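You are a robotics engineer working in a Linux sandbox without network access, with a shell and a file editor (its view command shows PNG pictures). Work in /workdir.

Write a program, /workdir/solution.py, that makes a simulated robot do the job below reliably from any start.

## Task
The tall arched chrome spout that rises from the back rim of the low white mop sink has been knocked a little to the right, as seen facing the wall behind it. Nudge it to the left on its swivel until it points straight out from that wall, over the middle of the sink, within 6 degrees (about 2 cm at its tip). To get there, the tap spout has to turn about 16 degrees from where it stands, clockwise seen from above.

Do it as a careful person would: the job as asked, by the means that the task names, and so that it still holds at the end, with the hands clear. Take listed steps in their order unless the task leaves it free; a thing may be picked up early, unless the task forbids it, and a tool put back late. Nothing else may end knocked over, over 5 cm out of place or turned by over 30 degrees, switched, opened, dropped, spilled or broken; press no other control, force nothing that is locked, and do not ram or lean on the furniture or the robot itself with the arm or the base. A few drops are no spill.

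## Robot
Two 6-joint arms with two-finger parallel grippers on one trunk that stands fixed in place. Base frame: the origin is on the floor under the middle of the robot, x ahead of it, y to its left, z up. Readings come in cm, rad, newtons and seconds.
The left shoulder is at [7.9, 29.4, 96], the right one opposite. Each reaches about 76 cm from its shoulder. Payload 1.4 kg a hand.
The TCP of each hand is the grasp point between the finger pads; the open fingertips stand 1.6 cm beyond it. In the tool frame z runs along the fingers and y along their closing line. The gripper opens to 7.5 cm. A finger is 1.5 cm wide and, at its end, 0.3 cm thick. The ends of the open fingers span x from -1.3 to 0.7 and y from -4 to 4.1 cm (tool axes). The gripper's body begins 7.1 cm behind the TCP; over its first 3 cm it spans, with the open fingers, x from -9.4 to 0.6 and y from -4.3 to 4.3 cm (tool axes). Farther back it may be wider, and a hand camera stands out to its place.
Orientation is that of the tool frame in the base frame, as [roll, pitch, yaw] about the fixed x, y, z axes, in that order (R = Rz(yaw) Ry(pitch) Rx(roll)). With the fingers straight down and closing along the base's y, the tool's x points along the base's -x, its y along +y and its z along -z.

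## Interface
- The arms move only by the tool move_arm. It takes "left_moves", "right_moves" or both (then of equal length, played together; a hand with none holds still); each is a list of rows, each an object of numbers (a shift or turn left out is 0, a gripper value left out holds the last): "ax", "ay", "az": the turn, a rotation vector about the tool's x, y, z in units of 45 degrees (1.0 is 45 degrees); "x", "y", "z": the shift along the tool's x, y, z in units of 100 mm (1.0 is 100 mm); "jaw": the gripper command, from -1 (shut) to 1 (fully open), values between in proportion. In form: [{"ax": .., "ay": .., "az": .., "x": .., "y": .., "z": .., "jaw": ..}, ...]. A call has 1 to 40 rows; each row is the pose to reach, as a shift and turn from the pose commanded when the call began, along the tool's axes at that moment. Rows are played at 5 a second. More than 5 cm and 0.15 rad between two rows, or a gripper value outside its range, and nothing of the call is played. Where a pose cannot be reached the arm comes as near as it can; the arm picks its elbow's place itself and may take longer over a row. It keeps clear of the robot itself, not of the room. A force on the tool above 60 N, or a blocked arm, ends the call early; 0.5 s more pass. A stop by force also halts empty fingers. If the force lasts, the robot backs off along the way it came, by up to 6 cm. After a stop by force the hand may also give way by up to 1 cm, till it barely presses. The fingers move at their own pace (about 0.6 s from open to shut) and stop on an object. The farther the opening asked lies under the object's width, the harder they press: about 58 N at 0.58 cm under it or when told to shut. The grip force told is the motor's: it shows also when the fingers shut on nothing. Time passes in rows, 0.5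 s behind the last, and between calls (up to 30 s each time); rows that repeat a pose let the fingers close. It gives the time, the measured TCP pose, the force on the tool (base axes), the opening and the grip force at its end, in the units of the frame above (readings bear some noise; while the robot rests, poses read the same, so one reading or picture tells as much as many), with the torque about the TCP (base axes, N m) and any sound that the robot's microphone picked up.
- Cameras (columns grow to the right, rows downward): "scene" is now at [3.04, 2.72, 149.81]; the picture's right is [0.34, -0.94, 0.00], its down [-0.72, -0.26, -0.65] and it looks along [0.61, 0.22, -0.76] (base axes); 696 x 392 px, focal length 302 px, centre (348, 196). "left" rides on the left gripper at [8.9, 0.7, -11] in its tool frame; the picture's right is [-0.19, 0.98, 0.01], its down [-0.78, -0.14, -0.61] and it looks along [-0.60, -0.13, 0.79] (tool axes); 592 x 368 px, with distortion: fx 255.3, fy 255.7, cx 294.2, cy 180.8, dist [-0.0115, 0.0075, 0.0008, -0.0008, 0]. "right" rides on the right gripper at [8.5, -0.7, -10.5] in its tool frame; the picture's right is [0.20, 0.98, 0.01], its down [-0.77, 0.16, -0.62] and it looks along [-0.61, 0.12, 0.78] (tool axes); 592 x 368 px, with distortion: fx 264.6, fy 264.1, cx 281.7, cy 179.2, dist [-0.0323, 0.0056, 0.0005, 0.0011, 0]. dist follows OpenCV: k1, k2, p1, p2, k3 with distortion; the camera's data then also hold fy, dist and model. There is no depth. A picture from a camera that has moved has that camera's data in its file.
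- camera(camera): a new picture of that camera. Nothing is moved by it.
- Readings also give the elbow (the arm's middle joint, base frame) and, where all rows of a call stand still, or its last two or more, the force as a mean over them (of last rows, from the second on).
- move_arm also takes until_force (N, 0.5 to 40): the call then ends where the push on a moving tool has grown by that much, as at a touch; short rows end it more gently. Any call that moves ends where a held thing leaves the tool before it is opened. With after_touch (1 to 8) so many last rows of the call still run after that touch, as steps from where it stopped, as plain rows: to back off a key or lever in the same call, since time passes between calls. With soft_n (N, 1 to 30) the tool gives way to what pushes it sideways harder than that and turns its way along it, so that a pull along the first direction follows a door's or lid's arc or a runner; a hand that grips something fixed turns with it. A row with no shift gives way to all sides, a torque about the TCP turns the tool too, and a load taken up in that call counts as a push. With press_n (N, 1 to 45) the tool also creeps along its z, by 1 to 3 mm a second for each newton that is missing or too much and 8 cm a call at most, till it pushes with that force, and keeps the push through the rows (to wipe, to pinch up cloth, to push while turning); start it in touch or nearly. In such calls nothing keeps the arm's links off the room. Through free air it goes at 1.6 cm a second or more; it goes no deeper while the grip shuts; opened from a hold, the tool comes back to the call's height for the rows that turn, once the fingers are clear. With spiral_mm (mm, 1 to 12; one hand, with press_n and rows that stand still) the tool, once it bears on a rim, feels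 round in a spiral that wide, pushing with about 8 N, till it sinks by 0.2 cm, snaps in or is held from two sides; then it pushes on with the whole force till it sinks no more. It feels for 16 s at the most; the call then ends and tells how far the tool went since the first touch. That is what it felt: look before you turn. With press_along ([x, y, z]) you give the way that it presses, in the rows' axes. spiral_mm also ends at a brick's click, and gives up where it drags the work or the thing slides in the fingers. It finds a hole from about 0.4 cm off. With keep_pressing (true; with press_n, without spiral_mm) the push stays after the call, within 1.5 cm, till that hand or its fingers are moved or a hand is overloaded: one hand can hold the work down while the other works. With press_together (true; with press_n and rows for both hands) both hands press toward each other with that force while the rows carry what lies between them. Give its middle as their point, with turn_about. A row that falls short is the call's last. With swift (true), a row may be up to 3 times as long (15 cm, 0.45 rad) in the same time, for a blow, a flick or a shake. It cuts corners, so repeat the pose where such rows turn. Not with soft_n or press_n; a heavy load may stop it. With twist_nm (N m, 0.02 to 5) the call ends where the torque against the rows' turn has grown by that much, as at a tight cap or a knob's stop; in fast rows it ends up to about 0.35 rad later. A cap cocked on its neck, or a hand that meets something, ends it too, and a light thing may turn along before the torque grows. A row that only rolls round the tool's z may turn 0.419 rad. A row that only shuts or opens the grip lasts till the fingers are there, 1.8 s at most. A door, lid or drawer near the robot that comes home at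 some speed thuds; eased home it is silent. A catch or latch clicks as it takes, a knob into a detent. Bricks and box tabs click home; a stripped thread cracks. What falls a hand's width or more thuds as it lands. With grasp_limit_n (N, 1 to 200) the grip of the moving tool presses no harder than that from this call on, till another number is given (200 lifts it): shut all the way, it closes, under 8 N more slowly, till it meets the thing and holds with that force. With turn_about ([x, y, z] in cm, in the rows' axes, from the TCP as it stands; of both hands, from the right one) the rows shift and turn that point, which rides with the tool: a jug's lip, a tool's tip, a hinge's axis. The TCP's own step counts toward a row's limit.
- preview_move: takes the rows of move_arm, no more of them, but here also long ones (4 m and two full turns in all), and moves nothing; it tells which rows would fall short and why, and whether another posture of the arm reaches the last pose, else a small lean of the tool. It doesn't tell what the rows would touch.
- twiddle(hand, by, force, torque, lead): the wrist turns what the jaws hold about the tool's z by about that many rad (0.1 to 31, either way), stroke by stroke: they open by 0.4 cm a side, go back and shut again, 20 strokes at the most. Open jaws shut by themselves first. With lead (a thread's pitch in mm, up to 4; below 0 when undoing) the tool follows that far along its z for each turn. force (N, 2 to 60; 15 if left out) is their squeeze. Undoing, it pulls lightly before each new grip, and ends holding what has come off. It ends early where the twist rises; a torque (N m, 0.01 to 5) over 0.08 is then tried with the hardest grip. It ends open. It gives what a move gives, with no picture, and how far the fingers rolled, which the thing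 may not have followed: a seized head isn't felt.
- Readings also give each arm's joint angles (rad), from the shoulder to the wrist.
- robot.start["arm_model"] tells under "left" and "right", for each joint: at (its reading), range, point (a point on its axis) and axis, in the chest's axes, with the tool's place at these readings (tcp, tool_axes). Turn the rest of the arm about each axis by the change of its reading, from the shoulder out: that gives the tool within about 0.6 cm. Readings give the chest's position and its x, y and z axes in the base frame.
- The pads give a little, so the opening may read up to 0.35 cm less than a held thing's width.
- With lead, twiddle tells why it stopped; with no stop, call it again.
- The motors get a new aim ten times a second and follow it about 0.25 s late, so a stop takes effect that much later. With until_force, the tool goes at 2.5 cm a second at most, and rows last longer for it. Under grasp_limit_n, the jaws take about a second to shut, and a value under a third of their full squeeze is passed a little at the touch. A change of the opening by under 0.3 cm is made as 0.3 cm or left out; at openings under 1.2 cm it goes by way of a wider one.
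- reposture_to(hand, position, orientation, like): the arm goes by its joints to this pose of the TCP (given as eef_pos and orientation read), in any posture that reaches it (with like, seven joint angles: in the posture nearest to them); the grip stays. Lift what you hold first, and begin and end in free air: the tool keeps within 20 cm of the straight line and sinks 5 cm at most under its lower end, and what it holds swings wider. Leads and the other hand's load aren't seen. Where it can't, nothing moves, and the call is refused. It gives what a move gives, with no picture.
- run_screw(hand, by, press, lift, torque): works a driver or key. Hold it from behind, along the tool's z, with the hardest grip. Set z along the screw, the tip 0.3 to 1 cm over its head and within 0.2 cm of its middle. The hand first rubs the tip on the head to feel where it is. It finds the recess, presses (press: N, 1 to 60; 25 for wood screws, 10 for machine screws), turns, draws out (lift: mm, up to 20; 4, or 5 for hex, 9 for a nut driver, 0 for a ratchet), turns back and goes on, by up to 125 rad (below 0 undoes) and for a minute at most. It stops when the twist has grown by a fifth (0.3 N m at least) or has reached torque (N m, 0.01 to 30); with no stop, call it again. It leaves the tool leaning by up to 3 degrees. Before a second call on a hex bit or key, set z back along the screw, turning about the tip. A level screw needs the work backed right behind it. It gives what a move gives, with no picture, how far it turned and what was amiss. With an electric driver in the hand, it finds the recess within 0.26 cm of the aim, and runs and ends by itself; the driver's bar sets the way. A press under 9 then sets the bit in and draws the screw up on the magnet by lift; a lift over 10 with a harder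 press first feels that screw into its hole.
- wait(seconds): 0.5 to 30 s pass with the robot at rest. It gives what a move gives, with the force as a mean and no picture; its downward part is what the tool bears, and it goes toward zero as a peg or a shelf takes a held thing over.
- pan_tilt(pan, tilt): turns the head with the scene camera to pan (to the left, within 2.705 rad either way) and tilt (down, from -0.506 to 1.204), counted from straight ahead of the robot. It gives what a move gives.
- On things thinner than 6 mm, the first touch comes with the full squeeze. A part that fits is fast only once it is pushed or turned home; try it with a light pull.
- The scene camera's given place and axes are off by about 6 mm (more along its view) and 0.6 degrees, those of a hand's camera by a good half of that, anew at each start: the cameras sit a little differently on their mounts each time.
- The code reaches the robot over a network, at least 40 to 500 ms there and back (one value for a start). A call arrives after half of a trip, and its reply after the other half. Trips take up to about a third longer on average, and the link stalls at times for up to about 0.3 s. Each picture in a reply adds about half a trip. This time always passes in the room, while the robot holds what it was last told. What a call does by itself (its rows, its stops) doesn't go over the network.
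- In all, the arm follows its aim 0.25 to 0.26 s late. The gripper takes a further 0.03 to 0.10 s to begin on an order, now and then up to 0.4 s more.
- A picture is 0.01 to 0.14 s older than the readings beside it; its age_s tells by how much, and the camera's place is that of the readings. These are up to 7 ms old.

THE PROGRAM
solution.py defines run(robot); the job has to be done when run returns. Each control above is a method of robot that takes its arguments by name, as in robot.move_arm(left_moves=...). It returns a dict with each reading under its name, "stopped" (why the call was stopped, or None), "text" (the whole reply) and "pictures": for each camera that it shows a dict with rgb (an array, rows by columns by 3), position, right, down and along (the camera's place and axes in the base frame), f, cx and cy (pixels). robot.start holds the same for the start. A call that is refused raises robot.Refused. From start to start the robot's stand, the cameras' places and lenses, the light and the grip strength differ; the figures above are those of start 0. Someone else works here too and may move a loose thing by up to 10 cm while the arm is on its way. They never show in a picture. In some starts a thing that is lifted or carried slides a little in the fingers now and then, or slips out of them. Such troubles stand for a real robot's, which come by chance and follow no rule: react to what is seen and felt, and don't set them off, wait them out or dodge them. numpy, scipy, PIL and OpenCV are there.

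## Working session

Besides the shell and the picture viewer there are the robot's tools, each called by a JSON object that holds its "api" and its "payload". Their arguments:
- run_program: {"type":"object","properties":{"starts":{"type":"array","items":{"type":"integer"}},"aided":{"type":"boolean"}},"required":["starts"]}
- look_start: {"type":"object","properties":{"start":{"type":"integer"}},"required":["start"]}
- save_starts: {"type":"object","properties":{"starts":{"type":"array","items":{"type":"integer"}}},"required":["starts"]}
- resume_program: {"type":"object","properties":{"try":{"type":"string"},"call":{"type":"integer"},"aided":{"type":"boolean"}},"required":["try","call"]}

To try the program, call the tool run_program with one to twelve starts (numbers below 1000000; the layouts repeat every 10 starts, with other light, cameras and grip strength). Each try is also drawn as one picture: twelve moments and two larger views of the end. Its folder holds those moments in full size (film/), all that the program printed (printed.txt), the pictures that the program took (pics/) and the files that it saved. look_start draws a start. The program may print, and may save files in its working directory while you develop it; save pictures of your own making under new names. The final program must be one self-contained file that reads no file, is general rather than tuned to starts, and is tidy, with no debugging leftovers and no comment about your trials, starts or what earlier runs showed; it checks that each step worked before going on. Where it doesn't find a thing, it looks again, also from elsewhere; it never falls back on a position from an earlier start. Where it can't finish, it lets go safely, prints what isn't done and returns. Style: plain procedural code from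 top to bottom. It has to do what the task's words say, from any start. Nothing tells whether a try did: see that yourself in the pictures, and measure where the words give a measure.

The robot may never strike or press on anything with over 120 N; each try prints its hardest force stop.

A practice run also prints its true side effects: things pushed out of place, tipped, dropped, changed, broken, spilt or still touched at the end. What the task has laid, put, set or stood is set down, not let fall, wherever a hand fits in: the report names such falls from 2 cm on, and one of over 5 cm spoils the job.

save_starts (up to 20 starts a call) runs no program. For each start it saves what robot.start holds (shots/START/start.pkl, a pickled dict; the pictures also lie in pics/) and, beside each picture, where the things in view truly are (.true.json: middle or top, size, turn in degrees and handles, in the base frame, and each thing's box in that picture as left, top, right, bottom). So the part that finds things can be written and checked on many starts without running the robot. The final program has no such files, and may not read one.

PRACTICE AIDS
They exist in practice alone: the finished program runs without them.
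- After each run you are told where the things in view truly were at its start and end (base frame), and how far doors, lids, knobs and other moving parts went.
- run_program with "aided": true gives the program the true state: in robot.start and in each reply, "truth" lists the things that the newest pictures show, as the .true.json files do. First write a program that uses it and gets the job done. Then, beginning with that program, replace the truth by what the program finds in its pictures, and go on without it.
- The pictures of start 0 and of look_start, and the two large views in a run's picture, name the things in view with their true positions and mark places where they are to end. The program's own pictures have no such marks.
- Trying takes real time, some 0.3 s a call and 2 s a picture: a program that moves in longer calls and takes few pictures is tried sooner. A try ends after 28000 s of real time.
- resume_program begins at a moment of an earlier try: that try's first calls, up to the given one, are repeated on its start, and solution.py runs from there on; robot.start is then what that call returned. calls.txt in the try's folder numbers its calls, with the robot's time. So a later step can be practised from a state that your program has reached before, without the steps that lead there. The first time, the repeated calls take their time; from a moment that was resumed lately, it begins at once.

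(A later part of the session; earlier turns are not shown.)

{"api": "run_program", "payload": {"starts": [0,1,2,3,4,5,6,7,8,9]}}

```text
start 0: the program ran to its end; ended at 43 s after 23 calls; force stops 0; side effects: none; picture: runs/006_start0/film.png
truly, at the start (base frame, cm): tap spout middle [72.2, -0.6, 68.3], turned to 16.0 degrees (shut 0.0, open 60.0); doser water valve middle [58.6, -22.8, 100.1], turned to 90.0 degrees (shut 0.0, open 90.0); doser tap middle [67.5, -8.3, 101.1], turned to 0.0 degrees (shut 0.0, open 90.0)
truly, at the end (base frame, cm): tap spout middle [73.6, 1.2, 68.3], turned to 0.2 degrees (shut 0.0, open 60.0); sixth locker latch middle [81.8, 45.3, 77.2], turned to 90.0 degrees (shut 0.0, open 90.0); doser water valve middle [58.6, -22.8, 100.1], turned to 90.0 degrees (shut 0.0, open 90.0)
truly, parts that move: tap spout turns from 0 (shut) to 60 (open) degrees: 16 at the start, 0.2 to 16 on the way, 0.2 at the end; doser water valve turns from 0 (shut) to 90 (open) degrees: 90 at the start, 90 to 90 on the way, 90 at the end; doser tap turns from 0 (shut) to 90 (open) degrees: 0 at the start, 0 to 0 on the way, 0 at the end; sixth locker latch turns from 0 (shut) to 90 (open) degrees: 90 at the start, 90 to 90 on the way, 90 at the end; tap lever turns from 0 (shut) to 40 (open) degrees: 0 at the start, 0 to 0 on the way, 0 at the end
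   scene 15.49
   left 16.01
   scene [80.25 -4.39 32.84] hand [79.8  -5.45 31.51]
The spout points +15.7 degrees to the right of straight out.
   try (10, 12, 32, 0.7) 0.0
   scene -0.21
   left 0.08
   scene [80.25 -4.39 32.84] hand [79.7  -5.37 31.49]
The spout points -0.1 degrees to the right of straight out.
Done: the spout points straight out over the sink, and the hands are clear.

start 1: the program ran to its end; ended at 54 s after 35 calls; force stops 0; side effects: none; picture: runs/006_start1/film.png
truly, at the start (base frame, cm): tap spout middle [74.9, -1.9, 67.4], turned to 16.0 degrees (shut 0.0, open 60.0); doser water valve middle [63.1, -25.1, 99.3], turned to 90.0 degrees (shut 0.0, open 90.0); doser tap middle [70.8, -9.9, 100.2], turned to 0.0 degrees (shut 0.0, open 90.0)
truly, at the end (base frame, cm): tap spout middle [76.1, 0.0, 67.4], turned to 0.2 degrees (shut 0.0, open 60.0); sixth locker latch middle [80.7, 44.6, 76.3], turned to 90.0 degrees (shut 0.0, open 90.0); doser water valve middle [63.1, -25.1, 99.3], turned to 90.0 degrees (shut 0.0, open 90.0)
truly, parts that move: tap spout turns from 0 (shut) to 60 (open) degrees: 16 at the start, -2.2 to 16 on the way, 0.2 at the end; doser water valve turns from 0 (shut) to 90 (open) degrees: 90 at the start, 90 to 90 on the way, 90 at the end; doser tap turns from 0 (shut) to 90 (open) degrees: 0 at the start, 0 to 0 on the way, 0 at the end; sixth locker latch turns from 0 (shut) to 90 (open) degrees: 90 at the start, 90 to 90 on the way, 90 at the end; tap lever turns from 0 (shut) to 40 (open) degrees: -0 at the start, -0 to -0 on the way, -0 at the end
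   scene 15.73
   left 15.75
   scene [82.43 -5.64 32.36] hand [82.63 -5.38 31.1 ]
The spout points +15.7 degrees to the right of straight out.
   try (10, 12, 32, 0.7) 0.0
   scene -2.88
   left -2.46
   scene [82.43 -5.64 32.36] hand [82.53 -5.44 31.07]
The spout points -2.7 degrees to the right of straight out.
   try (10, 12, 32, 0.7) 2.7
   scene -0.61
   left 1.18
   scene [82.43 -5.64 32.36] hand [82.96 -5.34 31.15]
The spout points +0.3 degrees to the right of straight out.
Done: the spout points straight out over the sink, and the hands are clear.

start 2: the program ran to its end; ended at 58 s after 37 calls; force stops 0; side effects: none; picture: runs/006_start2/film.png
truly, at the start (base frame, cm): tap spout middle [74.0, 5.5, 68.7], turned to 16.0 degrees (shut 0.0, open 60.0); doser water valve middle [63.3, -18.2, 100.5], turned to 90.0 degrees (shut 0.0, open 90.0); doser tap middle [70.3, -2.7, 101.5], turned to 0.0 degrees (shut 0.0, open 90.0); sixth locker latch middle [77.9, 52.2, 77.6], turned to 90.0 degrees (shut 0.0, open 90.0)
truly, at the end (base frame, cm): tap spout middle [75.2, 7.5, 68.7], turned to -0.2 degrees (shut 0.0, open 60.0); sixth locker latch middle [77.9, 52.2, 77.6], turned to 90.0 degrees (shut 0.0, open 90.0); doser water valve middle [63.3, -18.2, 100.5], turned to 90.0 degrees (shut 0.0, open 90.0)
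truly, parts that move: tap spout turns from 0 (shut) to 60 (open) degrees: 16 at the start, -0.2 to 16 on the way, -0.2 at the end; doser water valve turns from 0 (shut) to 90 (open) degrees: 90 at the start, 90 to 90 on the way, 90 at the end; doser tap turns from 0 (shut) to 90 (open) degrees: 0 at the start, 0 to 0 on the way, 0 at the end; sixth locker latch turns from 0 (shut) to 90 (open) degrees: 90 at the start, 90 to 90 on the way, 90 at the end; tap lever turns from 0 (shut) to 40 (open) degrees: -0 at the start, -0 to -0 on the way, -0 at the end
   scene 15.42
   left 15.92
   scene [81.3   3.21 31.81] hand [81.61  2.   32.37]
The spout points +15.7 degrees to the right of straight out.
   try (10, 12, 32, 0.7) 0.0
   scene 2.06
   left 3.04
   scene [81.3   3.21 31.81] hand [81.74  1.98 32.4 ]
The spout points +2.6 degrees to the right of straight out.
   try (10, 12, 32, 0.7) -2.6
   scene -0.78
   left 0.04
   scene [81.3   3.21 31.81] hand [81.69  2.21 32.48]
The spout points -0.4 degrees to the right of straight out.
Done: the spout points straight out over the sink, and the hands are clear.

start 3: the program ran to its end; ended at 37 s after 23 calls; force stops 0; side effects: none; picture: runs/006_start3/film.png
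truly, at the start (base frame, cm): tap spout middle [72.4, -6.8, 69.0], turned to 16.0 degrees (shut 0.0, open 60.0); doser tap middle [67.2, -14.0, 101.8], turned to 0.0 degrees (shut 0.0, open 90.0)
truly, at the end (base frame, cm): tap spout middle [73.9, -5.1, 69.0], turned to 1.2 degrees (shut 0.0, open 60.0); sixth locker latch middle [85.4, 38.3, 77.9], turned to 90.0 degrees (shut 0.0, open 90.0); doser water valve middle [57.2, -27.9, 100.8], turned to 90.0 degrees (shut 0.0, open 90.0); doser tap middle [67.2, -14.0, 101.8], turned to 0.0 degrees (shut 0.0, open 90.0)
truly, parts that move: tap spout turns from 0 (shut) to 60 (open) degrees: 16 at the start, 1.2 to 16 on the way, 1.2 at the end; doser tap turns from 0 (shut) to 90 (open) degrees: 0 at the start, 0 to 0 on the way, 0 at the end; sixth locker latch turns from 0 (shut) to 90 (open) degrees: 90 at the start, 90 to 90 on the way, 90 at the end; doser water valve turns from 0 (shut) to 90 (open) degrees: 90 at the start, 90 to 90 on the way, 90 at the end; tap lever turns from 0 (shut) to 40 (open) degrees: -0 at the start, -0 to -0 on the way, -0 at the end
   scene 15.69
   left 15.43
   scene [ 80.2 -13.   33.4] hand [ 78.79 -11.75  32.94]
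The spout points +15.6 degrees to the right of straight out.
   try (10, 12, 32, 0.7) 0.0
   scene 0.84
   left 0.83
   scene [ 80.2 -13.   33.4] hand [ 78.91 -11.56  32.69]
The spout points +0.8 degrees to the right of straight out.
Done: the spout points straight out over the sink, and the hands are clear.

start 4: the program ran to its end; ended at 36 s after 23 calls; force stops 0; side effects: none; picture: runs/006_start4/film.png
truly, at the start (base frame, cm): tap spout middle [71.1, -9.9, 68.8], turned to 16.0 degrees (shut 0.0, open 60.0); doser water valve middle [57.2, -31.8, 100.6], turned to 90.0 degrees (shut 0.0, open 90.0); doser tap middle [66.3, -17.4, 101.6], turned to 0.0 degrees (shut 0.0, open 90.0)
truly, at the end (base frame, cm): tap spout middle [72.7, -7.9, 68.8], turned to -1.7 degrees (shut 0.0, open 60.0); doser water valve middle [57.2, -31.8, 100.6], turned to 90.0 degrees (shut 0.0, open 90.0); sixth locker latch middle [81.3, 35.9, 77.7], turned to 90.0 degrees (shut 0.0, open 90.0); doser tap middle [66.3, -17.4, 101.6], turned to 0.0 degrees (shut 0.0, open 90.0)
truly, parts that move: tap spout turns from 0 (shut) to 60 (open) degrees: 16 at the start, -1.7 to 16 on the way, -1.7 at the end; doser water valve turns from 0 (shut) to 90 (open) degrees: 90 at the start, 90 to 90 on the way, 90 at the end; doser tap turns from 0 (shut) to 90 (open) degrees: 0 at the start, 0 to 0 on the way, 0 at the end; sixth locker latch turns from 0 (shut) to 90 (open) degrees: 90 at the start, 90 to 90 on the way, 90 at the end; tap lever turns from 0 (shut) to 40 (open) degrees: 0 at the start, 0 to 0 on the way, 0 at the end
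   scene 15.4
   left 16.17
   scene [ 79.26 -15.43  31.76] hand [ 78.24 -14.76  33.27]
The spout points +15.8 degrees to the right of straight out.
   try (10, 12, 32, 0.7) 0.0
   scene -2.03
   left -1.52
   scene [ 79.26 -15.43  31.76] hand [ 78.48 -14.77  33.43]
The spout points -1.8 degrees to the right of straight out.
Done: the spout points straight out over the sink, and the hands are clear.

start 5: the program ran to its end; ended at 129 s after 100 calls; force stops 0; side effects: none; picture: runs/006_start5/film.png
truly, at the start (base frame, cm): tap spout middle [54.4, 46.6, 67.3], turned to 16.0 degrees (shut 0.0, open 60.0); doser tap middle [56.1, 37.8, 100.1], turned to 0.0 degrees (shut 0.0, open 90.0); doser water valve middle [59.3, 21.1, 99.1], turned to 90.0 degrees (shut 0.0, open 90.0)
truly, at the end (base frame, cm): tap spout middle [54.2, 49.4, 67.3], turned to -3.0 degrees (shut 0.0, open 60.0); doser water valve middle [59.3, 21.1, 99.1], turned to 90.0 degrees (shut 0.0, open 90.0); sixth locker door middle [32.0, 98.3, 46.9], turned to 0.0 degrees (shut 0.0, open 105.0)
truly, parts that move: tap spout turns from 0 (shut) to 60 (open) degrees: 16 at the start, -3.4 to 16 on the way, -3 at the end; doser tap turns from 0 (shut) to 90 (open) degrees: 0 at the start, 0 to 0 on the way, 0 at the end; doser water valve turns from 0 (shut) to 90 (open) degrees: 90 at the start, 90 to 90 on the way, 90 at the end; tap lever turns from 0 (shut) to 40 (open) degrees: -0 at the start, -0 to -0 on the way, -0 at the end; sixth locker latch turns from 0 (shut) to 90 (open) degrees: 90 at the start, 90 to 90 on the way, 90 at the end; sixth locker door turns from 0 (shut) to 105 (open) degrees: 0 at the start, 0 to 0 on the way, 0 at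 the end
   scene 15.53
   left 15.62
   scene [62.47 47.83 31.2 ] hand [61.54 48.23 31.31]
The spout points +15.6 degrees to the right of straight out.
   try (10, 12, 32, 0.7) 0.0
   try (-25, 20, 31, 0.7) 0.0
   scene 3.05
   left 3.45
   scene [62.47 47.83 31.2 ] hand [61.51 48.22 31.28]
The spout points +3.3 degrees to the right of straight out.
   try (10, 12, 32, 0.7) 0.0
   try (-25, 20, 31, 0.7) 0.0
   scene 2.86
   left 5.25
   scene [62.47 47.83 31.2 ] hand [61.83 48.82 31.24]
The spout points +4.1 degrees to the right of straight out.
   try (10, 12, 32, 0.7) -4.0
   try (-25, 20, 31, 0.7) -4.0
   scene -3.95
   left -8.73
   scene -3.85
   left -2.01
   scene [62.47 47.83 31.2 ] hand [61.55 47.76 31.44]
The spout points -2.9 degrees to the right of straight out.
   try (10, 12, 32, 0.7) -1.1
   try (-25, 20, 31, 0.7) -1.1
   scene 2.51
   left 3.96
   scene [62.47 47.83 31.2 ] hand [61.69 48.85 31.16]
The spout points +3.2 degrees to the right of straight out.
   try (10, 12, 32, 0.7) -4.0
   try (-25, 20, 31, 0.7) -4.0
   scene -3.46
   left -7.55
   scene -3.55
   left -12.63
   scene -3.03
   left -3.06
   scene [62.47 47.83 31.2 ] hand [61.63 48.35 31.24]
The spout points -3.0 degrees to the right of straight out.
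Done: the spout points straight out over the sink, and the hands are clear.

start 6: the program ran to its end; ended at 35 s after 23 calls; force stops 0; side effects: none; picture: runs/006_start6/film.png
truly, at the start (base frame, cm): tap spout middle [51.8, 51.8, 68.2], turned to 16.0 degrees (shut 0.0, open 60.0); sixth locker latch middle [25.5, 90.6, 77.0], turned to 90.0 degrees (shut 0.0, open 90.0); doser water valve middle [58.3, 26.6, 100.0], turned to 90.0 degrees (shut 0.0, open 90.0); doser tap middle [54.0, 43.1, 101.0], turned to 0.0 degrees (shut 0.0, open 90.0)
truly, at the end (base frame, cm): tap spout middle [51.5, 54.0, 68.2], turned to 0.8 degrees (shut 0.0, open 60.0); doser water valve middle [58.3, 26.6, 100.0], turned to 90.0 degrees (shut 0.0, open 90.0)
truly, parts that move: tap spout turns from 0 (shut) to 60 (open) degrees: 16 at the start, 0.8 to 16 on the way, 0.8 at the end; sixth locker latch turns from 0 (shut) to 90 (open) degrees: 90 at the start, 90 to 90 on the way, 90 at the end; doser water valve turns from 0 (shut) to 90 (open) degrees: 90 at the start, 90 to 90 on the way, 90 at the end; doser tap turns from 0 (shut) to 90 (open) degrees: 0 at the start, 0 to 0 on the way, 0 at the end; tap lever turns from 0 (shut) to 40 (open) degrees: -0 at the start, -0 to -0 on the way, -0 at the end
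   scene 14.61
   left 16.29
   scene [58.66 52.18 31.78] hand [60.06 53.44 32.17]
The spout points +15.5 degrees to the right of straight out.
   try (10, 12, 32, 0.7) 0.0
   try (-25, 20, 31, 0.7) 0.0
   scene -0.45
   left -3.18
   scene [58.66 52.18 31.78] hand [60.25 54.79 32.27]
The spout points -1.8 degrees to the right of straight out.
Done: the spout points straight out over the sink, and the hands are clear.

start 7: the program ran to its end; ended at 49 s after 34 calls; force stops 0; side effects: none; picture: runs/006_start7/film.png
truly, at the start (base frame, cm): tap spout middle [72.8, -8.2, 67.4], turned to 16.0 degrees (shut 0.0, open 60.0); doser water valve middle [58.3, -29.7, 99.2], turned to 90.0 degrees (shut 0.0, open 90.0); doser tap middle [67.8, -15.6, 100.2], turned to 0.0 degrees (shut 0.0, open 90.0)
truly, at the end (base frame, cm): tap spout middle [74.3, -6.5, 67.4], turned to 0.4 degrees (shut 0.0, open 60.0); sixth locker latch middle [84.4, 37.2, 76.3], turned to 90.0 degrees (shut 0.0, open 90.0); doser water valve middle [58.3, -29.7, 99.2], turned to 90.0 degrees (shut 0.0, open 90.0)
truly, parts that move: tap spout turns from 0 (shut) to 60 (open) degrees: 16 at the start, 0.4 to 16 on the way, 0.4 at the end; doser water valve turns from 0 (shut) to 90 (open) degrees: 90 at the start, 90 to 90 on the way, 90 at the end; doser tap turns from 0 (shut) to 90 (open) degrees: 0 at the start, 0 to 0 on the way, 0 at the end; sixth locker latch turns from 0 (shut) to 90 (open) degrees: 90 at the start, 90 to 90 on the way, 90 at the end; tap lever turns from 0 (shut) to 40 (open) degrees: 0 at the start, 0 to 0 on the way, 0 at the end
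   scene 15.58
   left 33.91
   scene 15.3
   left 19.27
   scene 15.42
   left 14.86
   scene [ 81.57 -14.11  30.61] hand [ 79.23 -12.96  31.89]
The spout points +15.1 degrees to the right of straight out.
   try (10, 12, 32, 0.7) 0.0
   scene -0.18
   left 0.31
   scene [ 81.57 -14.11  30.61] hand [ 79.4  -12.23  31.72]
The spout points +0.1 degrees to the right of straight out.
Done: the spout points straight out over the sink, and the hands are clear.

start 8: the program ran to its end; ended at 44 s after 26 calls; force stops 0; side effects: none; picture: runs/006_start8/film.png
truly, at the start (base frame, cm): tap spout middle [78.8, -7.7, 67.5], turned to 16.0 degrees (shut 0.0, open 60.0); doser water valve middle [65.1, -29.8, 99.4], turned to 90.0 degrees (shut 0.0, open 90.0); doser tap middle [74.1, -15.3, 100.3], turned to 0.0 degrees (shut 0.0, open 90.0)
truly, at the end (base frame, cm): tap spout middle [80.4, -5.8, 67.5], turned to -0.7 degrees (shut 0.0, open 60.0); sixth locker latch middle [88.7, 38.1, 76.4], turned to 90.0 degrees (shut 0.0, open 90.0); doser water valve middle [65.1, -29.8, 99.4], turned to 90.0 degrees (shut 0.0, open 90.0)
truly, parts that move: tap spout turns from 0 (shut) to 60 (open) degrees: 16 at the start, -0.7 to 16 on the way, -0.7 at the end; doser water valve turns from 0 (shut) to 90 (open) degrees: 90 at the start, 90 to 90 on the way, 90 at the end; doser tap turns from 0 (shut) to 90 (open) degrees: 0 at the start, 0 to 0 on the way, 0 at the end; sixth locker latch turns from 0 (shut) to 90 (open) degrees: 90 at the start, 90 to 90 on the way, 90 at the end; tap lever turns from 0 (shut) to 40 (open) degrees: -0 at the start, -0 to -0 on the way, -0 at the end
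   scene 15.83
   left 16.05
   scene [ 86.02 -13.02  31.2 ] hand [ 86.31 -11.36  31.06]
The spout points +15.9 degrees to the right of straight out.
   try (10, 12, 32, 0.7) 0.0
   try (-25, 20, 31, 0.7) 0.0
   try (-35, 20, 31, 0.7) 0.0
   try (22, 10, 37.5, 0.3) 0.0
   scene -1.17
   left -0.38
   scene [ 86.02 -13.02  31.2 ] hand [ 86.44 -11.18  31.05]
The spout points -0.8 degrees to the right of straight out.
Done: the spout points straight out over the sink, and the hands are clear.

start 9: the program ran to its end; ended at 37 s after 23 calls; force stops 0; side effects: none; picture: runs/006_start9/film.png
truly, at the start (base frame, cm): tap spout middle [70.4, -3.4, 68.9], turned to 16.0 degrees (shut 0.0, open 60.0); doser water valve middle [57.0, -25.7, 100.7], turned to 90.0 degrees (shut 0.0, open 90.0); doser tap middle [65.8, -11.1, 101.7], turned to 0.0 degrees (shut 0.0, open 90.0)
truly, at the end (base frame, cm): tap spout middle [72.1, -1.3, 68.9], turned to -2.2 degrees (shut 0.0, open 60.0); sixth locker latch middle [79.7, 42.5, 77.8], turned to 90.0 degrees (shut 0.0, open 90.0); doser water valve middle [57.0, -25.7, 100.7], turned to 90.0 degrees (shut 0.0, open 90.0)
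truly, parts that move: tap spout turns from 0 (shut) to 60 (open) degrees: 16 at the start, -2.2 to 16 on the way, -2.2 at the end; doser water valve turns from 0 (shut) to 90 (open) degrees: 90 at the start, 90 to 90 on the way, 90 at the end; doser tap turns from 0 (shut) to 90 (open) degrees: 0 at the start, 0 to 0 on the way, 0 at the end; sixth locker latch turns from 0 (shut) to 90 (open) degrees: 90 at the start, 90 to 90 on the way, 90 at the end; tap lever turns from 0 (shut) to 40 (open) degrees: 0 at the start, 0 to 0 on the way, 0 at the end
The right hand stopped short: out of reach
   scene 15.4
   left 16.47
   scene [77.87 -7.04 33.4 ] hand [78.51 -8.24 32.37]
The spout points +15.9 degrees to the right of straight out.
   try (10, 12, 32, 0.7) 0.0
   scene -2.64
   left -0.58
   scene [77.87 -7.04 33.4 ] hand [78.63 -7.73 32.18]
The spout points -1.6 degrees to the right of straight out.
Done: the spout points straight out over the sink, and the hands are clear.
```

```bash
cd /workdir && cat main.py && cat dbg.py && ls runs
```

```text
"""Nudge the mop sink's swivel spout round until it points straight out from the wall.

The outline of the sink and its tap is fitted to the pictures. That gives the
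swivel's axis, the wall's direction and the spout's angle. The side of the shut
fingertips then pushes the spout's head along its arc, the hand draws back, and
the angle is measured anew.

Lengths are in cm, angles in rad. A pose is a pair (position, rotation matrix).
The sink frame has its origin where the swivel's axis meets the rim, x out from
the wall, y to the right as seen facing the wall, z up. The spout's angle counts
from x toward y.
"""
import itertools

import cv2
import numpy as np
from scipy.spatial.transform import Rotation

DEG = np.pi / 180
X, Y, Z = np.eye(3)

# The shape of the sink and its tap, in the sink frame.
RIM_OUTSIDE = (-4.9, 44.8, 25.0)  # back, front, half width
RIM_INSIDE = (8.4, 41.8, 22.1)
SINK_MIDDLE = 20.0 * X
USUAL_RIM_HEIGHT = 32.0  # only seeds the search: the fit finds the height
REACH = 21.0  # from the swivel's axis to the spout's head
ARCH_FOOT = 38.2
TUBE_RADIUS = 1.09
HEAD_RADIUS = 1.27
HEAD_BOTTOM, HEAD_TOP = 26.6, 36.2

# How far a fit may shift and turn the sink, and how much of an outline has to show.
SCENE_LEEWAY = [5, 5, 1, 0.5 * DEG, 0.5 * DEG, 5 * DEG]
HAND_LEEWAY = [1.5, 1.5, 1.5, 3 * DEG, 3 * DEG, 3 * DEG]
SINK_FOUND, SINK_SEEN, SPOUT_SEEN = 0.48, 0.28, 0.3

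# Hand poses in the sink frame. Heading and pitch are in degrees: heading 0 points at
# the wall and more comes in from the right, pitch 0 is level and 90 points down.
# From these places the hand's camera sees the head beside the riser: point, heading, pitch.
LOOKOUTS = (((41, -5, 38), -20, 64), ((48, -4, 39), -15, 60),
            ((39, -10, 36), -32, 62), ((44, 4, 38), -5, 62))
# Ways to push, flat enough to keep the wrist under the pipe that ends above the spout:
# heading, pitch, height, and how far the TCP reaches past the head's middle.
PUSHES = ((10, 12, 32, 0.7), (-25, 20, 31, 0.7), (-35, 20, 31, 0.7),
          (22, 10, 37.5, 0.3), (24, 9, 38.5, -0.6))
TOUCH_GAP = 1.7  # sideways from the head's middle to the TCP when they touch
FREE_GAP = 4.0
STAND_OFF = 6.0
FORCE_LIMIT = 30.0
CLOSE_ENOUGH = 2.5 * DEG
TOLERANCE = 6 * DEG
MOST_NUDGES = 5


# ---------------------------------------------------------------- geometry

def unit(v):
    return v / np.linalg.norm(v, axis=-1, keepdims=True)


def rotation(vector):
    return Rotation.from_rotvec(vector).as_matrix()


def yaw_of(matrix):
    return np.arctan2(matrix[1, 0] - matrix[0, 1], matrix[0, 0] + matrix[1, 1])


def to_base(frame, points):
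    return frame[0] + points @ frame[1].T


def to_frame(frame, points):
    return (points - frame[0]) @ frame[1]


def head_point(angle, height):
    return np.array([REACH * np.cos(angle), REACH * np.sin(angle), height])


def steps(limit, step):
    return np.arange(-limit, limit + step / 2, step)


def grid(*axes):
    return np.array(list(itertools.product(*axes)), float)


# ---------------------------------------------------------------- outlines
# An outline is an array of edge samples, each a point and the edge's direction.

def rim_outline(count):
    """Both edges of the rim, directed so that its bright top lies on their left."""
    samples = []
    for (back, front, half), way in ((RIM_OUTSIDE, 1), (RIM_INSIDE, -1)):
        corners = np.array([[back, -half, 0], [front, -half, 0], [front, half, 0], [back, half, 0]])
        for a, b in zip(corners, np.roll(corners, -1, axis=0)):
            samples += [(a + share * (b - a), way * unit(b - a))
                        for share in np.linspace(0.08, 0.92, count)]
    return np.array(samples)


def tube_outline(centres, directions, radius, eye):
    """Both flanks of a tube as seen from the point eye."""
    directions = np.broadcast_to(directions, centres.shape)
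    flank = radius * unit(np.cross(directions, centres - eye))
    return np.concatenate([np.stack([centres + side * flank, directions], 1) for side in (1, -1)])


def riser_outline(eye):
    return tube_outline(np.outer(np.linspace(11, ARCH_FOOT, 12), Z), Z, TUBE_RADIUS, eye)


def spout_outline(angle, eye):
    """What swings round the riser: the arch, the head and the head's lower end."""
    out = head_point(angle, 0) / REACH
    bend = np.linspace(0.9, np.pi, 10)[:, None]
    arch = tube_outline(ARCH_FOOT * Z + REACH / 2 * ((1 - np.cos(bend)) * out + np.sin(bend) * Z),
                        np.sin(bend) * out + np.cos(bend) * Z, TUBE_RADIUS, eye)
    head = tube_outline(REACH * out + np.outer(np.linspace(HEAD_BOTTOM + 0.6, HEAD_TOP, 12), Z),
                        Z, HEAD_RADIUS, eye)
    near = unit((eye - REACH * out) * [1, 1, 0])
    lip = rotation(np.outer(steps(0.4, 0.2), Z)) @ near
    end = np.stack([head_point(angle, HEAD_BOTTOM) + HEAD_RADIUS * lip, np.cross(lip, Z)], 1)
    return np.concatenate([arch, head, end])


# ---------------------------------------------------------------- vision

def make_view(picture):
    """A picture as a pinhole view: its pose, its lens and its colour gradients."""
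    lens = np.array([[picture["f"], 0, picture["cx"]],
                     [0, picture.get("fy", picture["f"]), picture["cy"]], [0, 0, 1]])
    rgb = picture["rgb"].astype(np.float32)
    size = rgb.shape[1::-1]
    maps = cv2.initUndistortRectifyMap(lens, np.array(picture.get("dist", np.zeros(5)), float),
                                       None, lens, size, cv2.CV_32FC1)
    rgb = cv2.remap(rgb, *maps, cv2.INTER_LINEAR, borderMode=cv2.BORDER_REPLICATE)
    rgb = cv2.GaussianBlur(rgb, (0, 0), 0.7)
    level = cv2.GaussianBlur(rgb, (0, 0), 4) + 0.3 * rgb.mean()
    axes = np.column_stack([picture[name] for name in ("right", "down", "along")])
    return {"pose": (np.array(picture["position"], float), axes), "lens": lens, "size": size,
            "gx": cv2.Sobel(rgb, -1, 1, 0, scale=1 / 8) / level,
            "gy": cv2.Sobel(rgb, -1, 0, 1, scale=1 / 8) / level}


def project(view, frame, outline):
    """Pixels, unit normals and visibility of an outline, for one frame or a stack of them."""
    eye, axes = view["pose"]
    to_pixels = axes @ view["lens"].T
    turn = np.swapaxes(frame[1], -1, -2) @ to_pixels
    points = outline[:, 0] @ turn + ((frame[0] - eye) @ to_pixels)[..., None, :]
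    directions = outline[:, 1] @ turn
    pixels = points[..., :2] / np.maximum(points[..., 2:], 1)
    normals = unit(directions[..., :2] - pixels * directions[..., 2:])[..., ::-1] * [1, -1]
    inside = (pixels > 1) & (pixels < np.array(view["size"]) - 2)
    return pixels, normals, inside[..., 0] & inside[..., 1] & (points[..., 2] > 1)


def edge_quality(across, along):
    """Near 1 on a clear edge that runs the expected way, near 0 elsewhere."""
    across = np.maximum(across, 0)
    return across ** 2 / (across ** 2 + 6 * along ** 2 + 0.02 ** 2)


def rank_frames(view, origins, turns, slack):
    """The given frames, those first whose rim has most edges within slack pixels of it."""
    gx, gy = view["gx"].mean(2), view["gy"].mean(2)
    disc = cv2.getStructuringElement(cv2.MORPH_ELLIPSE, (2 * slack + 1, 2 * slack + 1))
    maps = []
    for way in np.arange(0, 360, 10) * DEG:
        c, s = float(np.cos(way)), float(np.sin(way))
        quality = edge_quality(c * gx + s * gy, c * gy - s * gx) ** 2
        maps.append(cv2.GaussianBlur(cv2.dilate(cv2.blur(quality, (3, 3)), disc), (0, 0), slack / 2))
    maps, outline, scores = np.array(maps), rim_outline(6), []
    for first in range(0, len(origins), 2000):
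        batch = slice(first, first + 2000)
        pixels, normals, seen = project(view, (origins[batch], turns[batch]), outline)
        pixels = np.rint(pixels * seen[..., None]).astype(int)
        ways = np.rint(np.arctan2(normals[..., 1], normals[..., 0]) / (10 * DEG)).astype(int)
        scores.append((maps[ways, pixels[..., 1], pixels[..., 0]] * seen).sum(1))
    order = np.argsort(-np.concatenate(scores))
    return origins[order], turns[order]


def match_edges(view, frame, outline, spread, bright_left):
    """For each sample: how far along its normal the likeliest edge lies, and how good it is."""
    pixels, normals, seen = project(view, frame, outline)
    offsets = steps(2.5 * spread, 0.25)
    probes = (pixels[:, None] + offsets[:, None] * normals[:, None]).astype(np.float32)
    gx, gy = (cv2.remap(view[name], probes, None, cv2.INTER_CUBIC) for name in ("gx", "gy"))
    nx, ny = normals.T[..., None, None]
    across, along = nx * gx + ny * gy, (nx * gy - ny * gx).mean(2)
    across = across.mean(2) if bright_left else np.sqrt((across ** 2).mean(2))
    peak = np.zeros(across.shape, bool)
    peak[:, 1:-1] = (across[:, 1:-1] >= across[:, :-2]) & (across[:, 1:-1] > across[:, 2:])
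    quality = peak * edge_quality(across, along) * np.exp(-0.5 * (offsets / spread) ** 2)
    return offsets[quality.argmax(1)], quality.max(1) * seen


def changed(view, frame, change):
    """The frame shifted by change[:3] and turned about the camera by change[3:6]."""
    eye, turn = view["pose"][0], rotation(change[..., 3:6])
    return eye + turn @ (frame[0] - eye) + change[..., :3], turn @ frame[1]


def refine(view, frame, angle, leeway, spreads):
    """Draws the outline onto the picture's edges; with angle None, all but the spout.

    leeway is how far the frame may be expected to shift and turn. Gives the frame,
    the angle and how well rim, riser and spout are each borne out, from 0 to 1.
    """
    def model(change):
        moved = changed(view, frame, change)
        eye = to_frame(moved, view["pose"][0])
        spout = [] if angle is None else [spout_outline(angle + change[6], eye)]
        return moved, [rim, riser_outline(eye)] + spout

    def drawn(change):
        moved, parts = model(change)
        return project(view, moved, np.concatenate(parts))

    rim, change = rim_outline(16), np.zeros(7)
    stiffness = np.diag(np.r_[leeway, 10 * DEG] ** -2.0)
    for spread in spreads:
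        moved, parts = model(change)
        matches = [match_edges(view, moved, part, spread, part is rim) for part in parts]
        offsets, weights = np.concatenate(matches, axis=1)
        pixels, normals, _ = drawn(change)
        slopes = np.array([((drawn(change + 1e-4 * axis)[0] - pixels) * normals).sum(1) / 1e-4
                           for axis in np.eye(7)])
        weighted = slopes * weights / spread
        change += np.linalg.solve(weighted @ slopes.T + stiffness,
                                  weighted @ offsets - stiffness @ change)
    return (changed(view, frame, change), None if angle is None else angle + change[6],
            [quality.mean() for _, quality in matches])


def best_sink(view, origins, turns, slack, leeway):
    """Refines the most promising of many frames; gives the best one and its support."""
    origins, turns = rank_frames(view, origins, turns, slack)
    fits = []
    while len(origins) and len(fits) < 10:
        frame, _, support = refine(view, (origins[0], turns[0]), None, leeway,
                                   np.geomspace(1.5 * slack, 1, 9))
        fits.append((frame, 0.85 * support[0] + 0.15 * support[1]))
        other = (np.linalg.norm(origins - origins[0], axis=1)
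                 + 25 * np.linalg.norm(turns - turns[0], axis=(1, 2))) > 5
        origins, turns = origins[other], turns[other]
    return max(fits, key=lambda fit: fit[1], default=(None, 0.0))


def search_picture(name, picture):
    """Looks all over one picture for a sink that faces the robot."""
    view = make_view(picture)
    middles = grid(np.arange(0, 100, 2.5), steps(100, 2.5), [USUAL_RIM_HEIGHT])
    upright = np.stack([middles, np.broadcast_to(X, middles.shape)], 1)
    middles = middles[project(view, (np.zeros(3), np.eye(3)), upright)[2]]
    yaws = np.arctan2(-middles[:, 1:2], -middles[:, :1]) + steps(80, 4) * DEG
    turns = rotation(np.outer(yaws, Z))
    origins = np.repeat(middles, yaws.shape[1], axis=0) - turns @ SINK_MIDDLE
    slack, tilt = (4, 0.5 * DEG) if name == "scene" else (8, 3 * DEG)
    return best_sink(view, origins, turns, slack, [10, 10, 1, tilt, tilt, 10 * DEG])


def sink_near(name, view, guess):
    """The sink's frame in a view, close to a guess; None if it doesn't show."""
    if name == "scene":
        changes = grid(steps(9, 1), steps(9, 1), steps(9, 3) * DEG)
        turns = rotation(np.outer(changes[:, 2], Z)) @ guess[1]
        origins = to_base(guess, SINK_MIDDLE) + changes * [1, 1, 0] - turns @ SINK_MIDDLE
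        frame, support = best_sink(view, origins, turns, 2, SCENE_LEEWAY)
    else:
        changes = grid([0], [0], [0], *[steps(10, 1) * DEG] * 3)
        frame, support = best_sink(view, *changed(view, guess, changes), 5, HAND_LEEWAY)
    return frame if support > SINK_SEEN else None


def sight_spout(name, picture, guess):
    """The sink's frame and the spout's angle in one picture; None if they don't show."""
    view = make_view(picture)
    frame = sink_near(name, view, guess)
    if frame is None:
        return None
    leeway, spread = (SCENE_LEEWAY, 1.0) if name == "scene" else (HAND_LEEWAY, 2.0)
    eye, angles = to_frame(frame, view["pose"][0]), steps(45, 0.25) * DEG
    scores = [match_edges(view, frame, spout_outline(angle, eye), spread, False)[1].mean()
              for angle in angles]
    frame, angle, support = refine(view, frame, angles[np.argmax(scores)], leeway,
                                   np.geomspace(1.5 * spread, 1, 8))
    return (frame, angle) if support[2] > SPOUT_SEEN else None


def levelled(frame):
    """The upright frame that has the sink's middle in the same place."""
    turn = rotation(yaw_of(frame[1]) * Z)
    return to_base(frame, SINK_MIDDLE) - turn @ SINK_MIDDLE, turn


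# ---------------------------------------------------------------- motion
# An arm is a dict: its side, the pose last commanded (aim) and the pose last read (at).

def read_pose(reply, side):
    return (np.array(reply[side + "_eef_pos"], float),
            Rotation.from_euler("xyz", reply[side + "_orientation"]).as_matrix())


def hand_pose(sink, point, heading, pitch):
    """A hand pose given in the sink frame, in the base frame; the fingers close level."""
    turn = rotation((180 + heading) * DEG * Z) @ rotation((90 + pitch) * DEG * Y)
    return to_base(sink, np.array(point, float)), sink[1] @ turn


def way_to(arm, pose):
    """Shift and turn from the commanded pose to this one, along the tool's axes."""
    turn = Rotation.from_matrix(arm["aim"][1].T @ pose[1]).as_rotvec()
    return to_frame(arm["aim"], pose[0]), turn


def make_row(shift, turn):
    values = np.r_[shift / 10, turn / (45 * DEG)].tolist()
    return dict(zip(("x", "y", "z", "ax", "ay", "az"), values))


def in_reach(robot, arm, poses):
    rows = [make_row(*way_to(arm, pose)) for pose in poses]
    return "every row is in reach" in robot.preview_move(**{arm["side"] + "_moves": rows})["text"]


def move(robot, arm, pose, jaw=None, gently=False):
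    """Moves straight to a pose; tells whether the hand got there unhindered."""
    shift, turn = way_to(arm, pose)
    count = min(int(max(np.linalg.norm(shift) / (0.5 if gently else 2.5),
                        np.linalg.norm(turn) / 0.1)) + 1, 39)
    shares = np.minimum(np.arange(1, count + 2) / count, 1)
    grip = {} if jaw is None else {"jaw": jaw}
    call = {arm["side"] + "_moves": [{**make_row(s * shift, s * turn), **grip} for s in shares]}
    if gently:
        call["until_force"] = FORCE_LIMIT
    reply = robot.move_arm(**call)
    arrived = not reply["stopped"] and "out of reach" not in reply["text"]
    arm["at"] = read_pose(reply, arm["side"])
    arm["aim"] = pose if arrived else arm["at"]
    if not arrived:
        print(f"The {arm['side']} hand stopped short: {reply['stopped'] or 'out of reach'}")
    return arrived


def take_picture(robot, name):
    return robot.camera(camera=name)["pictures"][name]


def face_tap(robot, sink, aside=0.0):
    line = to_base(sink, np.array([12.0, 0, 22])) - robot.start["pictures"]["scene"]["position"]
    tilt = np.arctan2(-line[2], np.hypot(line[0], line[1]))
    robot.pan_tilt(pan=float(np.arctan2(line[1], line[0]) + aside), tilt=float(min(tilt, 1.2)))


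# ---------------------------------------------------------------- the job

def find_sink(robot):
    """The sink's frame to some centimetres, from whichever camera sees it best."""
    pictures = robot.start["pictures"]
    for pan in (None, 0.0, 0.7, -0.7, 1.4, -1.4):
        if pan is not None:
            robot.pan_tilt(pan=pan, tilt=0.95)
            pictures = {name: take_picture(robot, name) for name in pictures}
        frame, support = max((search_picture(*item) for item in pictures.items()),
                             key=lambda fit: fit[1])
        if support > SINK_FOUND:
            origin, turn = levelled(frame)
            return np.r_[origin[:2], USUAL_RIM_HEIGHT], turn
    return None


def clear_view(robot, sink):
    """Takes both hands out of the head camera's way; gives the arm that faces the tap."""
    def shoulder_y(side):
        point = np.add(robot.start["arm_model"][side]["point"][0], robot.start["chest position"])
        return to_frame(sink, point)[1]

    worker, idle = ({"side": side, "aim": read_pose(robot.start, side),
                     "at": read_pose(robot.start, side)}
                    for side in sorted(("left", "right"), key=lambda side: abs(shoulder_y(side))))
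    x, y, z = to_frame(sink, idle["at"][0])
    if abs(y) < 45:
        aside = np.array([max(x, 25), np.copysign(50, shoulder_y(idle["side"])), z])
        move(robot, idle, (to_base(sink, aside), idle["at"][1]))
    x, y, z = to_frame(sink, worker["at"][0])
    move(robot, worker, hand_pose(sink, (max(x, 43), -4, z), -5, 78))
    return worker


def confirm_sink(robot, sink):
    """The sink's frame as the head camera, whose place is known best, sees it."""
    for aside in (0.0, 0.25, -0.25):
        face_tap(robot, sink, aside)
        frame = sink_near("scene", make_view(take_picture(robot, "scene")), sink)
        if frame is not None:
            return levelled(frame)
    return None


def measure(robot, arm, sink):
    """The spout's angle, once the hand's camera and another view agree on it.

    Also gives the sink's frame in terms of this hand's readings. None if no two views agree.
    """
    angles = []
    for lookout, aside in zip(LOOKOUTS, (0.0, 0.25, -0.25, 0.1)):
        pose = hand_pose(sink, *lookout)
        if not (in_reach(robot, arm, [pose]) and move(robot, arm, pose, jaw=1)):
            continue
        face_tap(robot, sink, aside)
        from_above = sight_spout("scene", take_picture(robot, "scene"), sink)
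        if from_above is not None:
            angles.append(from_above[1])
        from_hand = sight_spout(arm["side"], take_picture(robot, arm["side"]), sink)
        if from_hand is None:
            continue
        frame, seen = from_hand
        other = min(angles, key=lambda angle: abs(angle - seen), default=np.inf)
        angles.append(seen)
        if abs(other - seen) < 3 * DEG:
            angle, tcp = (other + seen) / 2, arm["at"][0]
            to_head = head_point(seen, 0) - to_frame(frame, tcp)
            origin = tcp + sink[1] @ (to_head - head_point(angle, 0))
            if np.linalg.norm(origin - sink[0]) < 6:
                return angle, (origin, sink[1])
    return None


def push_path(sink, angle, goal, push):
    """Poses: before the head, beside it, touching it, at the goal, off it again, drawn back."""
    heading, pitch, height, past = push
    back, right = rotation(heading * DEG * Z).T[:2]
    side = np.sign(angle - goal) * right
    stations = ((angle, FREE_GAP, STAND_OFF, 8), (angle, FREE_GAP, -past, 0),
                (angle, TOUCH_GAP, -past, 0), (goal, TOUCH_GAP, -past, 0),
                (goal, FREE_GAP, -past, 0), (goal, FREE_GAP, STAND_OFF, 8))
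    return [hand_pose(sink, head_point(at, height) + gap * side + away * back, heading, pitch + dip)
            for at, gap, away, dip in stations]


def push_along(robot, arm, touch, end):
    """Pushes in short strokes, making up for the arm's lag; tells whether it got to the end."""
    length, way = np.linalg.norm(end[0] - touch[0]), unit(end[0] - touch[0])
    lag = np.zeros(3)
    for distance in np.r_[np.arange(0, length - 0.5, 2.0), [length] * 4]:
        point = touch[0] + distance * way
        if not move(robot, arm, (point + lag, end[1]), gently=True):
            return False
        if (end[0] - arm["at"][0]) @ way < 0.2:
            return True
        lag = np.clip(lag + 0.8 * (point - arm["at"][0]) * [1, 1, 0], -2.5, 2.5)
    return False


def nudge(robot, arm, sink, angle, goal):
    """One push from angle to goal, ending with the hand drawn back.

    Tells whether the fingers went all the way; None if the arm can't reach the spout.
    """
    paths = (push_path(sink, angle, goal, push) for push in PUSHES)
    path = next((path for path in paths if in_reach(robot, arm, path)), None)
    if path is None:
        return None
    before, beside, touch, end, off, drawn_back = path
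    if not move(robot, arm, before, jaw=-1):
        return False
    if not move(robot, arm, beside, gently=True):
        move(robot, arm, before)
        return False
    pushed = push_along(robot, arm, touch, end)
    short = 0 if pushed else (arm["at"][0] - end[0]) * [1, 1, 0]
    for position, turn in (off, drawn_back):
        move(robot, arm, (position + short, turn))
    return pushed


def run(robot):
    sink = find_sink(robot)
    if sink is None:
        print("Not done: the mop sink was not found; the spout is untouched.")
        return
    arm = clear_view(robot, sink)
    sink = confirm_sink(robot, sink)
    if sink is None:
        print("Not done: a second look did not bear out the sink; the spout is untouched.")
        return

    goal, pushed = 0.0, False
    for nudges in range(MOST_NUDGES + 1):
        measured = measure(robot, arm, sink)
        if measured is None:
            print("Not done: the spout's direction could not be measured.")
            return
        angle, sink_for_hand = measured
        print(f"The spout points {angle / DEG:+.1f} degrees to the right of straight out.")
        if abs(angle) < CLOSE_ENOUGH or nudges == MOST_NUDGES:
            break
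        if pushed:
            # What a whole push left over tells how far off the fingers truly are.
            goal = np.clip(goal - angle, -4 * DEG, 4 * DEG)
        pushed = nudge(robot, arm, sink_for_hand, angle, goal)
        if pushed is None:
            print("The spout is out of the arm's reach.")
            break

    if abs(angle) < TOLERANCE:
        print("Done: the spout points straight out over the sink, and the hands are clear.")
    else:
        print("Not done: the spout does not point straight out; the hands are clear.")


import pickle
np.set_printoptions(precision=2,suppress=True,linewidth=200)
LOG=[];ST={}
_run,_sight,_move,_meas,_pp=run,sight_spout,move,measure,push_path
def sight_spout(name,pic,guess):
    r=_sight(name,pic,guess);LOG.append(('sight',name,pic,guess,r));print('  ',name,None if r is None else round(r[1]/DEG,2));return r
def move(robot,arm,pose,**k):
    r=_move(robot,arm,pose,**k);LOG.append(('move',pose,arm['at'],k,r));return r
def measure(robot,arm,sink):
    r=_meas(robot,arm,sink);LOG.append(('meas',sink,arm['at'],r))
    if r:print('   scene',sink[0],'hand',r[1][0])
    return r
def push_path(sink,angle,goal,push):
    LOG.append(('path',sink,angle,goal,push));print('   try',push,round(goal/DEG,1));return _pp(sink,angle,goal,push)
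def run(robot):
    try:_run(robot)
    finally:pickle.dump(LOG,open('log.pkl','wb'))
002_start0
003_start0
003_start15
003_start8
004_start15
005_start6
006_start0
006_start1
006_start2
006_start3
006_start4
006_start5
006_start6
006_start7
006_start8
006_start9
```

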